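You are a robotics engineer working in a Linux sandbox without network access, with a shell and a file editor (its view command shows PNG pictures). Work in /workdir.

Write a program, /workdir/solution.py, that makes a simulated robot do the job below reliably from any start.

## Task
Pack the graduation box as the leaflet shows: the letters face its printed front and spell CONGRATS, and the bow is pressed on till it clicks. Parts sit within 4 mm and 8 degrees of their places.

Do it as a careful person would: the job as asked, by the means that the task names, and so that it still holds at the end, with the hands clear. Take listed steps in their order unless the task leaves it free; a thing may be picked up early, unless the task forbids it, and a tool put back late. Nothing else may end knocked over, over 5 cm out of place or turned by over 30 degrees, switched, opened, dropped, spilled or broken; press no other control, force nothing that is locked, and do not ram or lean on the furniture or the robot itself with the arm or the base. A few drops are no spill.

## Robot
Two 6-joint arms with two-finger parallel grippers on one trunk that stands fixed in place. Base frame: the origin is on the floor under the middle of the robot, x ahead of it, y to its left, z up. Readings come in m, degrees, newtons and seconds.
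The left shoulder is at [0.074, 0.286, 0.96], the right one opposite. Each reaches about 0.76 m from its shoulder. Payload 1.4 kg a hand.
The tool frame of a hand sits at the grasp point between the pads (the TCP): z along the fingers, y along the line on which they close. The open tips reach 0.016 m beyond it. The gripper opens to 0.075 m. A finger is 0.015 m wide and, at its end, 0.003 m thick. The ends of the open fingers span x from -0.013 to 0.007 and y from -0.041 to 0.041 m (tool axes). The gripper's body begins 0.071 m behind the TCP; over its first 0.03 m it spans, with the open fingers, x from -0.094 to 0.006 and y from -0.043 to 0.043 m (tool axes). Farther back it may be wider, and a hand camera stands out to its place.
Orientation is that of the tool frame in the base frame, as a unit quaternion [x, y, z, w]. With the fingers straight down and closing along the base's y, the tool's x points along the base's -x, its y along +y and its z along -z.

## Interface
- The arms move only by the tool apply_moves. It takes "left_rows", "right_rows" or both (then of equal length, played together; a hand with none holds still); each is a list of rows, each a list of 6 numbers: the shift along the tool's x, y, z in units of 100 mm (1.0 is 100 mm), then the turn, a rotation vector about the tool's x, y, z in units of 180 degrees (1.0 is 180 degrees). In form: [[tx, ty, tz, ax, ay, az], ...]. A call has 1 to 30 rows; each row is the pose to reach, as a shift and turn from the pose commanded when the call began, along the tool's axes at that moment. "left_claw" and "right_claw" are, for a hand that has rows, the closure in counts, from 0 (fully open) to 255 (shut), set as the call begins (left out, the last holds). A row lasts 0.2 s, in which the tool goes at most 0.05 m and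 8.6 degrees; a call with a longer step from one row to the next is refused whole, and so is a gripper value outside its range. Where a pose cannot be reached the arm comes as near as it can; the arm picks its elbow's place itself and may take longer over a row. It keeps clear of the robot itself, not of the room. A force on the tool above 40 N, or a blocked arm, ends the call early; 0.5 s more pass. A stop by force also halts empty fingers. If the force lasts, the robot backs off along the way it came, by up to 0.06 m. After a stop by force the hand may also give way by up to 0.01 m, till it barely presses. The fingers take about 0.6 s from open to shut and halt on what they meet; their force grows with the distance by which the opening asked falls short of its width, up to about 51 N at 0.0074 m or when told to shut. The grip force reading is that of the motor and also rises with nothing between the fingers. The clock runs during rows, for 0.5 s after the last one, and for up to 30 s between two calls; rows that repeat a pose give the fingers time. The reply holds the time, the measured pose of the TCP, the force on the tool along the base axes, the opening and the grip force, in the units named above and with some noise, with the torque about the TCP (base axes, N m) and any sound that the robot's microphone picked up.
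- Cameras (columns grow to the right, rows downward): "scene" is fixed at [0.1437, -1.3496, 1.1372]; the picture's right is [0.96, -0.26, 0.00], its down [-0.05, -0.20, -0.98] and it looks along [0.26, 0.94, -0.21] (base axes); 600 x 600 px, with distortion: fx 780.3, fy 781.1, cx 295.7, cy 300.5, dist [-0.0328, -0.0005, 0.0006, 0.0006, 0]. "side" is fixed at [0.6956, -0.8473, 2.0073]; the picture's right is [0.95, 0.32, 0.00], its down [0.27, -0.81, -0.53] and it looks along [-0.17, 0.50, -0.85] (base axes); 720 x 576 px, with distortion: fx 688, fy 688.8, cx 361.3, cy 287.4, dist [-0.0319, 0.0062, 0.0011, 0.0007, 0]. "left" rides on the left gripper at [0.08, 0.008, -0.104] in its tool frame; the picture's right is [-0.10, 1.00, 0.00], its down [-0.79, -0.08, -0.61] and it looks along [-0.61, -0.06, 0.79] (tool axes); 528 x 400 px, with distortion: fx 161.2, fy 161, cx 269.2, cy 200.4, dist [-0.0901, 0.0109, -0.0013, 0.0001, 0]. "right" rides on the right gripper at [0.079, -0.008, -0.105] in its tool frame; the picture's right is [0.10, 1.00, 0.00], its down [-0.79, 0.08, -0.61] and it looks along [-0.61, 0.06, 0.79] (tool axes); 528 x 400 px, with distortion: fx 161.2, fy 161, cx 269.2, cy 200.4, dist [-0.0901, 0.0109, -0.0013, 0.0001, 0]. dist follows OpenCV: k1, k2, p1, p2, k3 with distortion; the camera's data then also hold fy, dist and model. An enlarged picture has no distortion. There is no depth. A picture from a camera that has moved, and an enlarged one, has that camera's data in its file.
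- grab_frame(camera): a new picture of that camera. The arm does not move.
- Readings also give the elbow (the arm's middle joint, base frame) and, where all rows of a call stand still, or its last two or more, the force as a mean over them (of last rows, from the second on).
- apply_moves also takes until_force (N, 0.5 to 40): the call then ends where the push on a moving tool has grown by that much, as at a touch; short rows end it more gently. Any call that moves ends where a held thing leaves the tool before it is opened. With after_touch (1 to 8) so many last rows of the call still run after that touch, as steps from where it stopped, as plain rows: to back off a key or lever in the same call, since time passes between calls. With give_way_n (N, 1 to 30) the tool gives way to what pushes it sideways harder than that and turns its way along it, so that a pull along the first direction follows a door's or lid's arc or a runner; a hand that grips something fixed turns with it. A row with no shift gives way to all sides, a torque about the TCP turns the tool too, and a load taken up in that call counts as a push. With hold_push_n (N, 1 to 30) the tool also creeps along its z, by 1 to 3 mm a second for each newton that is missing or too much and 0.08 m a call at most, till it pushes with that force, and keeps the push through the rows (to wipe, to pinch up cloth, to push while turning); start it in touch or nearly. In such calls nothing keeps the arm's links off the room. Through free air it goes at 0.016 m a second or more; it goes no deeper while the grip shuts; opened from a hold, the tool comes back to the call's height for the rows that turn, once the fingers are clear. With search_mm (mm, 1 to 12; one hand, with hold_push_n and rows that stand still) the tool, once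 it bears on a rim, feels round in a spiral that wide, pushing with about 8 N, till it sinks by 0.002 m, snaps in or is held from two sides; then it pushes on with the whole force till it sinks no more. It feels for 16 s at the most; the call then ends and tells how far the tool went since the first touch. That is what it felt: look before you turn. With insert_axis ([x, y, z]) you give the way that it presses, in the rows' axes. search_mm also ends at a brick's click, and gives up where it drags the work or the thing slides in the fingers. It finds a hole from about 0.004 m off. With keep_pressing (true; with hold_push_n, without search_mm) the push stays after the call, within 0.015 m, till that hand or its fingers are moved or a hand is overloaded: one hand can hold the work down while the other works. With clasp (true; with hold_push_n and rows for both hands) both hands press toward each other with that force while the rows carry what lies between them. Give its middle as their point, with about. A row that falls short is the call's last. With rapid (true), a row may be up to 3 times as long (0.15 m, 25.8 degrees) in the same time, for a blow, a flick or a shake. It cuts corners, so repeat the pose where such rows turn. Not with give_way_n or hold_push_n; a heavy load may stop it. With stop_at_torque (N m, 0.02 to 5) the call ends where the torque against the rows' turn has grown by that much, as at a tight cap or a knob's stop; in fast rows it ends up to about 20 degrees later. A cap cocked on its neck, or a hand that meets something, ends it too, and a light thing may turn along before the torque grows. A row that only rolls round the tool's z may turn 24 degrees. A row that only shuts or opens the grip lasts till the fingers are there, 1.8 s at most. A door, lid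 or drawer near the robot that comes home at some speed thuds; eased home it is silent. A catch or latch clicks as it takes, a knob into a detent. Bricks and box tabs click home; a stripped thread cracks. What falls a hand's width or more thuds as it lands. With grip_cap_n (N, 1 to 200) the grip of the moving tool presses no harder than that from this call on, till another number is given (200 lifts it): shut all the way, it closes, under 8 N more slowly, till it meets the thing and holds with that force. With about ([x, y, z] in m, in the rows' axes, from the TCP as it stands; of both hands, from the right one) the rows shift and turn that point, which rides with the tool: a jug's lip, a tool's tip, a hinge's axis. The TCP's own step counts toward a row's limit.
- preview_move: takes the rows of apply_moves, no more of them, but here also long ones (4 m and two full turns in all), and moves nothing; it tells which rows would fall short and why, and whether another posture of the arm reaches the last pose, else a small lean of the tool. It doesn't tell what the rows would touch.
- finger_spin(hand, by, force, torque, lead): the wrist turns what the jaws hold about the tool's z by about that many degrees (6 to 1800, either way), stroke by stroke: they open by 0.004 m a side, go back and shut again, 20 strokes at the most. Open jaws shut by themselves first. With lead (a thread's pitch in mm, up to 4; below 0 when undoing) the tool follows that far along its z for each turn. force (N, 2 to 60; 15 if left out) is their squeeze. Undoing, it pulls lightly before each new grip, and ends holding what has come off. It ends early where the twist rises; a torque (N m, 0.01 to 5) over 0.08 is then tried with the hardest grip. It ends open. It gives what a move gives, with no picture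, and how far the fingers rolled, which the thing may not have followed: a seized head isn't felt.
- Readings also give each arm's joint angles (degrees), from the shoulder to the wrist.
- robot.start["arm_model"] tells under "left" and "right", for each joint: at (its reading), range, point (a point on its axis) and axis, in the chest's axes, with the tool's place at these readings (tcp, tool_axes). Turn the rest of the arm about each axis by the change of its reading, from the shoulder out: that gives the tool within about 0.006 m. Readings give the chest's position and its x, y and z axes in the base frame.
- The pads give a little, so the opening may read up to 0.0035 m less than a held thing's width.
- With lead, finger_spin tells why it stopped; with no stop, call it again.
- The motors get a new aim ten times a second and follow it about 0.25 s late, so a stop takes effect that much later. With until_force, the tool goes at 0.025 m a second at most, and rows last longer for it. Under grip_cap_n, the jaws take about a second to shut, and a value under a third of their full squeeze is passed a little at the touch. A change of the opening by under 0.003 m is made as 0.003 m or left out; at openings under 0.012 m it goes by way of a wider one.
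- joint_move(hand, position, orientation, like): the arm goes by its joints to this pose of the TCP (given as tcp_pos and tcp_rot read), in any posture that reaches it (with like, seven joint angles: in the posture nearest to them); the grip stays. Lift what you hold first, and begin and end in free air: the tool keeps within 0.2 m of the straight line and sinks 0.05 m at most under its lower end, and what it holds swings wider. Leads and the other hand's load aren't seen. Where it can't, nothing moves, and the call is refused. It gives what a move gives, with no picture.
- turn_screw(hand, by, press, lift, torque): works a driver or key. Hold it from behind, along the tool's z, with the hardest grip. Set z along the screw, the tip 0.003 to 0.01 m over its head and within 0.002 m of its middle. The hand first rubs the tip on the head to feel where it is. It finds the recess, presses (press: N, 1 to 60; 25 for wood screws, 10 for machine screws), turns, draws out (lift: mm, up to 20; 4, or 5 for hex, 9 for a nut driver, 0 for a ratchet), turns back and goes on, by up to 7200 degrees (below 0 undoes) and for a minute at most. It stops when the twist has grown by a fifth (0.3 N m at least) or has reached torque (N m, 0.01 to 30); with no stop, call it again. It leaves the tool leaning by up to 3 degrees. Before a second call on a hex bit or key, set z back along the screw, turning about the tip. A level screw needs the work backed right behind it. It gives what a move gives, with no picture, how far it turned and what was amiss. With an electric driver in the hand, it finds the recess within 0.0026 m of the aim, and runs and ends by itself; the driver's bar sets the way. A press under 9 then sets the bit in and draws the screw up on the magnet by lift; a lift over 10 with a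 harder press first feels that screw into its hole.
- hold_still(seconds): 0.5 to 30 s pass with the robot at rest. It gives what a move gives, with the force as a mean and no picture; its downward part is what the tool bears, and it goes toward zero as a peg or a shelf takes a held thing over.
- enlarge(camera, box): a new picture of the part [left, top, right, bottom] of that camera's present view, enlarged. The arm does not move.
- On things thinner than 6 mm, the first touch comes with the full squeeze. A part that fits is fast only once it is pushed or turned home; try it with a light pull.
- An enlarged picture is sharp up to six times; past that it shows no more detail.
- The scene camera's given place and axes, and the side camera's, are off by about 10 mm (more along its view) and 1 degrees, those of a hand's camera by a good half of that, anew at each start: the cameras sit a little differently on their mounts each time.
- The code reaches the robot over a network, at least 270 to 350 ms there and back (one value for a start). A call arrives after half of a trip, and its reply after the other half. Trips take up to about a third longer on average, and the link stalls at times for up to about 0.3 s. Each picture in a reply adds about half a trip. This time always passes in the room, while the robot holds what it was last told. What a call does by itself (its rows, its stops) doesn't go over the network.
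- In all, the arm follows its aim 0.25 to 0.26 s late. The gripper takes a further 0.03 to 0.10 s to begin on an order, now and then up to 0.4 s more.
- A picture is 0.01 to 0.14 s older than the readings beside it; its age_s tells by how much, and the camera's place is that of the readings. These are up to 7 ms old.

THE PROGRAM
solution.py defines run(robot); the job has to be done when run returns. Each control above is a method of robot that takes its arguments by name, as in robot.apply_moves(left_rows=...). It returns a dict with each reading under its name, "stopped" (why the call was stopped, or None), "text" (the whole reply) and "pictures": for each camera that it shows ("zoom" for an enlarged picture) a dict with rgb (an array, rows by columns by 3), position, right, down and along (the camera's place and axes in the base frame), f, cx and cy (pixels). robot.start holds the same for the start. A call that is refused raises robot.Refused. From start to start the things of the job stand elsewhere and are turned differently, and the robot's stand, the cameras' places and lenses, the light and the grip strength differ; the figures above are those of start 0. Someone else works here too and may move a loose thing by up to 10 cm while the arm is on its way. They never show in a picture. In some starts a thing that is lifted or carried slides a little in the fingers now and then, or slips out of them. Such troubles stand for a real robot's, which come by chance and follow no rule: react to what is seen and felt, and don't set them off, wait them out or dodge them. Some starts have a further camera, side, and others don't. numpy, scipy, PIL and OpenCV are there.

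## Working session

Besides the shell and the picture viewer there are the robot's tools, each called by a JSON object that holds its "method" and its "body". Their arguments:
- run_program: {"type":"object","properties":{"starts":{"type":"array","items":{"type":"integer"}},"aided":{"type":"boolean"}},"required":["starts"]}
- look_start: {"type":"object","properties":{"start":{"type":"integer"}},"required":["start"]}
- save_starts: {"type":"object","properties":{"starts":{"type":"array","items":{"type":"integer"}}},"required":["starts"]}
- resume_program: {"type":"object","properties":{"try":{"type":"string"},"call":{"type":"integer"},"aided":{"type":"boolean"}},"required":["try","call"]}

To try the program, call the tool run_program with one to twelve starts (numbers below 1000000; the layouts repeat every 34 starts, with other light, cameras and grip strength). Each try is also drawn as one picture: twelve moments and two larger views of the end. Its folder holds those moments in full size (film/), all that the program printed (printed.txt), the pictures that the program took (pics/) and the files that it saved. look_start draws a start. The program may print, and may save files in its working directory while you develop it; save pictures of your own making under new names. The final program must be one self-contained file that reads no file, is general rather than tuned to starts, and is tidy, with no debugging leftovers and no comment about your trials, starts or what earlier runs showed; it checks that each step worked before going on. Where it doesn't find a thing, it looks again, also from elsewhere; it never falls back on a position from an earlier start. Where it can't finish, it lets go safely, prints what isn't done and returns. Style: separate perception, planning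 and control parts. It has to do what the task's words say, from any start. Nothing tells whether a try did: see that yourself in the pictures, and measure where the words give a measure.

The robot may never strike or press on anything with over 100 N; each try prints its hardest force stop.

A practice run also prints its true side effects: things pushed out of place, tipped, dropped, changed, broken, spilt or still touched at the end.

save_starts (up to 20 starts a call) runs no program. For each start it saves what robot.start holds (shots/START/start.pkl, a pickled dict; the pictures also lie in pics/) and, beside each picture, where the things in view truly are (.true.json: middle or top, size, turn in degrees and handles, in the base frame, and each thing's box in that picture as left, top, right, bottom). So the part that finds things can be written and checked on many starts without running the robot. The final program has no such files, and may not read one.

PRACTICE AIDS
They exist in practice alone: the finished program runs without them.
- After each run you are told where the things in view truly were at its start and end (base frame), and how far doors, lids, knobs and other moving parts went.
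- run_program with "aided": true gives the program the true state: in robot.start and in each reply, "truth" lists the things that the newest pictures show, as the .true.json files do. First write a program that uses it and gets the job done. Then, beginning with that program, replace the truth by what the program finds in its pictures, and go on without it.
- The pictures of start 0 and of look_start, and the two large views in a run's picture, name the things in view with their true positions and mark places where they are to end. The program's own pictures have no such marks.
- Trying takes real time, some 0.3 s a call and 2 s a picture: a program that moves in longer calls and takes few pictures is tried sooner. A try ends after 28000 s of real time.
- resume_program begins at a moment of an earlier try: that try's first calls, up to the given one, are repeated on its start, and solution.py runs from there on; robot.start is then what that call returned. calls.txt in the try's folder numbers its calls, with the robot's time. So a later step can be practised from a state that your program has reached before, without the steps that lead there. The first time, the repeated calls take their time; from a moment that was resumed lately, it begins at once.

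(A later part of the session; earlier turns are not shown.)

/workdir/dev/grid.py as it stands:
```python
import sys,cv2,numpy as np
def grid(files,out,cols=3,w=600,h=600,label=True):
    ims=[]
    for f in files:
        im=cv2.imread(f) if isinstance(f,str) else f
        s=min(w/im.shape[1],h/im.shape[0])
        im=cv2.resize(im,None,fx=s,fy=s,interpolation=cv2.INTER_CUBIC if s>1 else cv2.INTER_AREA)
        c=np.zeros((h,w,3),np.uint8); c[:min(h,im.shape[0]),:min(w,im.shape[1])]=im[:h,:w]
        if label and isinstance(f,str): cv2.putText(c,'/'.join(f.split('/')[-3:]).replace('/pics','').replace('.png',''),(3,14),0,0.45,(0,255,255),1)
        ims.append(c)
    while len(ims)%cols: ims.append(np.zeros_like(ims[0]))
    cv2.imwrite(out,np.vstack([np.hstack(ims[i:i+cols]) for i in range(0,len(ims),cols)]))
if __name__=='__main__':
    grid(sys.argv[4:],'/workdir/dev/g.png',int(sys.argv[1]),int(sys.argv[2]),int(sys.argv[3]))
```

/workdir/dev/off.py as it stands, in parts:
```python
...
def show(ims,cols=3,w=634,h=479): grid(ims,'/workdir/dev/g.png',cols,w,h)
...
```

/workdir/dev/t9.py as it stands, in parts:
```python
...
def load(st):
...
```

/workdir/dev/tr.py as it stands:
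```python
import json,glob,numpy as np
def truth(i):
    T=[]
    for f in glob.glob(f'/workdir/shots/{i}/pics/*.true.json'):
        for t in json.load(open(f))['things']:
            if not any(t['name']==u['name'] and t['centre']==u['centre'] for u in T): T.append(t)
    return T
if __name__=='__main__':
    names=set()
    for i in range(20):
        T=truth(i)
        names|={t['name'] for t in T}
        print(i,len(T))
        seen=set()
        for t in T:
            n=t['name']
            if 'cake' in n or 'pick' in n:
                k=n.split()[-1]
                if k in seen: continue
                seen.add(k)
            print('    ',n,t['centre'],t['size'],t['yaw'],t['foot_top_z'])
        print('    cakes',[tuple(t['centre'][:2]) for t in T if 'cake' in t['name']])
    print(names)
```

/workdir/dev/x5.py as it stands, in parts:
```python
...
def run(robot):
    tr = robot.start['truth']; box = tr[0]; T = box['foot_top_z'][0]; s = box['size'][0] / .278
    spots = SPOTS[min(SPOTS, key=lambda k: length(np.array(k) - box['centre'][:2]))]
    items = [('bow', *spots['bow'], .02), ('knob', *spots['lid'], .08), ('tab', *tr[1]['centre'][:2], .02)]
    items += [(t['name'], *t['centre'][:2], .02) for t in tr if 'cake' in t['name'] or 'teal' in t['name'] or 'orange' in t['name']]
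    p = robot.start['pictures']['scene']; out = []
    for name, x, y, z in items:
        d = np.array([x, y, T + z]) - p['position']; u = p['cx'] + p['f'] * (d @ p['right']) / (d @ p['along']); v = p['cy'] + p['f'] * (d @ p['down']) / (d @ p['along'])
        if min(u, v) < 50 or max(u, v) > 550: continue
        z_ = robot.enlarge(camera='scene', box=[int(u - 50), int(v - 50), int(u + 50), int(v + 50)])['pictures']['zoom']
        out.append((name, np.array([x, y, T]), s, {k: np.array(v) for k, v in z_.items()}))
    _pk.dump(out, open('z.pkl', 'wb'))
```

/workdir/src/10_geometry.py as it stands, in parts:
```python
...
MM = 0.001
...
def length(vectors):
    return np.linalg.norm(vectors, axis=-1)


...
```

{"method": "run_program", "body": {"starts": [7,3], "aided": true}}

```text
start 7: the program ran to its end; ended at 7 s after 13 calls; force stops 0; side effects: none; picture: runs/023_start7/film.png
truly, at the start (base frame, m): graduation gift box middle [0.636, -0.09, 0.744], turned 93.0 degrees; card insert middle [0.586, -0.448, 0.749], turned 79.0 degrees; chocolate bite cake middle [0.469, 0.032, 0.751], turned -59.0 degrees; lemon bite cake middle [0.398, 0.441, 0.751], turned -97.0 degrees; red velvet bite cake middle [0.371, 0.184, 0.751], turned -73.0 degrees; lemon bite cake middle [0.465, 0.123, 0.751], turned -55.0 degrees; lemon bite cake middle [0.372, -0.002, 0.751], turned 12.0 degrees; red velvet bite cake middle [0.37, 0.338, 0.751], turned 83.0 degrees; lemon bite cake middle [0.443, 0.245, 0.751], turned -69.0 degrees; chocolate bite cake middle [0.442, 0.354, 0.751], turned -180.0 degrees; red letter pick middle [0.396, -0.321, 0.763], turned -87.0 degrees; orange letter pick middle [0.45, -0.368, 0.763], turned -87.0 degrees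; yellow letter pick middle [0.39, -0.222, 0.763], turned -87.0 degrees; green letter pick middle [0.445, -0.269, 0.763], turned -87.0 degrees; teal letter pick middle [0.398, -0.371, 0.763], turned -87.0 degrees; blue letter pick middle [0.442, -0.219, 0.763], turned -87.0 degrees
truly, at the end (base frame, m): graduation gift box middle [0.636, -0.09, 0.744], turned 93.0 degrees; card insert middle [0.586, -0.448, 0.749], turned 79.0 degrees; chocolate bite cake middle [0.469, 0.032, 0.751], turned -59.0 degrees; lemon bite cake middle [0.398, 0.441, 0.751], turned -97.0 degrees; red velvet bite cake middle [0.371, 0.184, 0.751], turned -73.0 degrees; lemon bite cake middle [0.465, 0.123, 0.751], turned -55.0 degrees; lemon bite cake middle [0.372, -0.002, 0.751], turned 12.0 degrees; red velvet bite cake middle [0.37, 0.338, 0.751], turned 83.0 degrees; lemon bite cake middle [0.443, 0.245, 0.751], turned -69.0 degrees; chocolate bite cake middle [0.442, 0.354, 0.751], turned -180.0 degrees; red letter pick middle [0.396, -0.321, 0.763], turned -87.0 degrees; orange letter pick middle [0.45, -0.368, 0.763], turned -87.0 degrees; yellow letter pick middle [0.39, -0.222, 0.763], turned -87.0 degrees; green letter pick middle [0.445, -0.269, 0.763], turned -87.0 degrees; teal letter pick middle [0.398, -0.371, 0.763], turned -87.0 degrees; blue letter pick middle [0.442, -0.219, 0.763], turned -87.0 degrees

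start 3: the program ran to its end; ended at 6 s after 13 calls; force stops 0; side effects: none; picture: runs/023_start3/film.png
truly, at the start (base frame, m): graduation gift box middle [0.538, -0.024, 0.742], turned -86.0 degrees; card insert middle [0.673, -0.426, 0.747], turned -149.0 degrees; chocolate bite cake middle [0.688, 0.021, 0.75], turned -100.0 degrees; lemon bite cake middle [0.378, 0.496, 0.75], turned -88.0 degrees; red velvet bite cake middle [0.362, 0.048, 0.75], turned 63.0 degrees; lemon bite cake middle [0.683, 0.132, 0.75], turned 96.0 degrees; lemon bite cake middle [0.418, 0.285, 0.75], turned -112.0 degrees; red velvet bite cake middle [0.431, 0.378, 0.75], turned 80.0 degrees; lemon bite cake middle [0.449, 0.163, 0.75], turned 138.0 degrees; chocolate bite cake middle [0.556, 0.197, 0.75], turned 13.0 degrees; red letter pick middle [0.384, -0.328, 0.761], turned -92.0 degrees; orange letter pick middle [0.433, -0.378, 0.761], turned -92.0 degrees; yellow letter pick middle [0.389, -0.231, 0.761], turned -92.0 degrees; green letter pick middle [0.437, -0.281, 0.761], turned -92.0 degrees; teal letter pick middle [0.382, -0.376, 0.761], turned -92.0 degrees; blue letter pick middle [0.438, -0.232, 0.761], turned -92.0 degrees
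truly, at the end (base frame, m): graduation gift box middle [0.538, -0.024, 0.742], turned -86.0 degrees; card insert middle [0.673, -0.426, 0.747], turned -149.0 degrees; chocolate bite cake middle [0.688, 0.021, 0.75], turned -100.0 degrees; lemon bite cake middle [0.378, 0.496, 0.75], turned -88.0 degrees; red velvet bite cake middle [0.362, 0.048, 0.75], turned 63.0 degrees; lemon bite cake middle [0.683, 0.132, 0.75], turned 96.0 degrees; lemon bite cake middle [0.418, 0.285, 0.75], turned -112.0 degrees; red velvet bite cake middle [0.431, 0.378, 0.75], turned 80.0 degrees; lemon bite cake middle [0.449, 0.163, 0.75], turned 138.0 degrees; chocolate bite cake middle [0.556, 0.197, 0.75], turned 13.0 degrees; red letter pick middle [0.384, -0.328, 0.761], turned -92.0 degrees; orange letter pick middle [0.433, -0.378, 0.761], turned -92.0 degrees; yellow letter pick middle [0.389, -0.231, 0.761], turned -92.0 degrees; green letter pick middle [0.437, -0.281, 0.761], turned -92.0 degrees; teal letter pick middle [0.382, -0.376, 0.761], turned -92.0 degrees; blue letter pick middle [0.438, -0.232, 0.761], turned -92.0 degrees
```

```bash
cd /workdir/dev && cat > t22.py <<'EOF'
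from off import *
import pickle
def rect(item,centre_px=None,half=40,k=7.5):
    name,P,s,p=item; d=P-p['position']; h=np.r_[d[:2],0]/length(d[:2]); r=np.array([h[1],-h[0],0])
    # vertical plane through the thing, 1 unit = 1 mm at scale 1
    zc=dict(knob=80).get(name,25)
    u,v=np.meshgrid(np.arange(-half*k,half*k)/k,zc-np.arange(-half*k,half*k)/k)
    W=P+(u[...,None]*r+v[...,None]*np.array([0,0,1]))*s*MM-p['position']
    px=np.stack([W@p['right'],W@p['down']],-1)/(W@p['along'])[...,None]*p['f']+[p['cx'],p['cy']]
    return px,np.degrees(np.arctan2(-d[2],length(d[:2])))
ims=[]
for st in (7,3):
    L=pickle.load(open('../runs/023_start%d/z.pkl'%st,'rb')); print([l[0] for l in L])
    for it in L[:4]+L[-2:]:
        px,el=rect(it); im=it[3]['rgb'][...,::-1].copy(); im=cv2.resize(im,(420,420),interpolation=cv2.INTER_AREA)
        cv2.putText(im,'%s %.0f'%(it[0],el),(3,14),0,.5,(0,0,255)); ims.append(im)
show(ims,4,420,420)
EOF
python3 t22.py
```

```text
['bow', 'knob', 'tab', 'chocolate bite cake', 'lemon bite cake', 'red velvet bite cake', 'lemon bite cake', 'lemon bite cake', 'red velvet bite cake', 'lemon bite cake', 'chocolate bite cake', 'orange letter pick', 'teal letter pick']
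['bow', 'knob', 'tab', 'chocolate bite cake', 'lemon bite cake', 'red velvet bite cake', 'lemon bite cake', 'lemon bite cake', 'red velvet bite cake', 'lemon bite cake', 'chocolate bite cake', 'orange letter pick', 'teal letter pick']
```

View /workdir/dev/g.png

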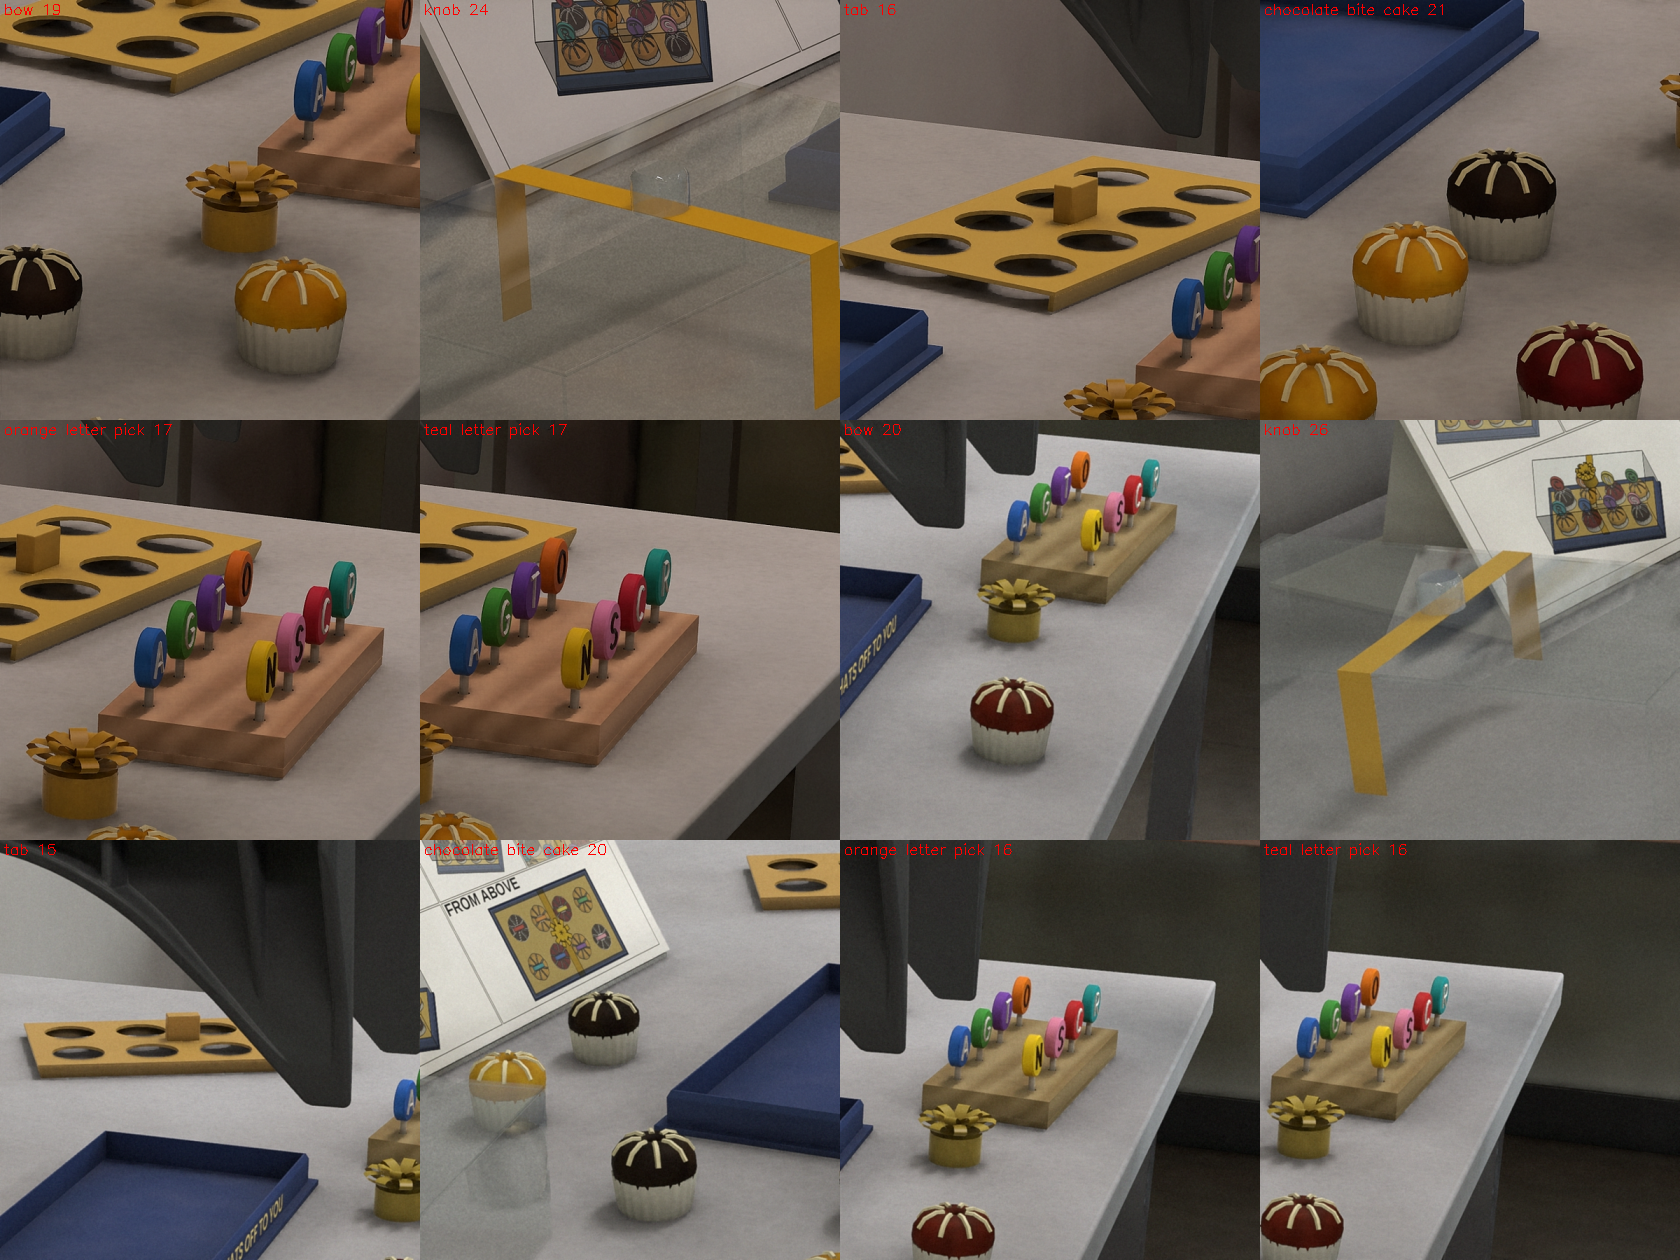

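```bash
cd /workdir/dev && cat > t22.py <<'EOF'
from off import *
import pickle
L=pickle.load(open('../runs/023_start7/z.pkl','rb')); D={}
for l in L: D.setdefault(l[0],l)
tr=truth(7); T=tr[0]['foot_top_z'][0]
def tile(item,uv,P,half=32,k=9.5):
    name,_,s,p=item; im=p['rgb'][...,::-1]; c=np.array(uv)*im.shape[0]/420
    d=np.r_[P]-p['position']; dist=length(d); depth=d@p['along']
    ray=np.array([p['right'],p['down'],p['along']]).T@np.r_[(c-[p['cx'],p['cy']])/p['f'],1]; ray/=length(ray)
    r=np.cross(ray,[0,0,1]); r/=length(r); up=np.cross(r,ray)
    u,v=np.meshgrid(np.arange(-half*k,half*k)/k,-np.arange(-half*k,half*k)/k)
    W=ray*dist+(u[...,None]*r+v[...,None]*up)*s*MM
    px=np.stack([W@p['right'],W@p['down']],-1)/(W@p['along'])[...,None]*p['f']+[p['cx'],p['cy']]
    o=cv2.remap(im,px.astype(np.float32),None,cv2.INTER_CUBIC); o=cv2.convertScaleAbs(o,alpha=1.5)
    g=o.copy()
    for t in range(-30,31,5):
        a=int((half+t)*k); cv2.line(g,(a,0),(a,999),(255,255,0) if t else (0,0,255),1); cv2.line(g,(0,a),(999,a),(255,255,0) if t else (0,0,255),1)
    o=cv2.addWeighted(o,.7,g,.3,0)
    for t in range(-30,31,10):
        a=int((half+t)*k); cv2.putText(o,str(t),(a+1,12),0,.4,(0,255,255)); cv2.putText(o,str(-t),(1,a-1),0,.4,(0,255,255))
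    cv2.putText(o,'%s el %.1f az %.1f'%(name,np.degrees(np.arcsin(-ray[2])),np.degrees(np.arctan2(ray[1],ray[0]))),(20,30),0,.5,(0,0,255)); return o
ims=[tile(D['bow'],(240,210),(0.439,-0.123,T+.015)),tile(D['bow'],(290,315),(0.372,-0.002,T+.02)),tile(D['knob'],(240,195),(0.611,0.255,T+.08)),
 tile(D['tab'],(236,200),(0.586,-0.448,T+.02)),tile(D['orange letter pick'],(265,275),(0.39,-0.222,T+.03)),tile(D['bow'],(175,70),(0.545,-0.31,T+.01))]
show(ims,3,608,608); print(tr[2],tr[1],tr[12])
EOF
python3 t22.py
```

```text
{'name': 'chocolate bite cake', 'centre': [0.469, 0.032, 0.751], 'size': [0.044, 0.044, 0.038], 'yaw': -59.0, 'tilt': 0, 'foot_top_z': [0.732, 0.77], 'box': [320, 241, 342, 265]} {'name': 'card insert', 'centre': [0.586, -0.448, 0.749], 'size': [0.249, 0.134, 0.033], 'yaw': 79.0, 'tilt': 0, 'foot_top_z': [0.732, 0.765], 'box': [424, 358, 544, 484]} {'name': 'yellow letter pick', 'centre': [0.39, -0.222, 0.763], 'size': [0.028, 0.008, 0.051], 'yaw': -87.0, 'tilt': 0, 'foot_top_z': [0.737, 0.788], 'box': [319, 322, 328, 341]}
```

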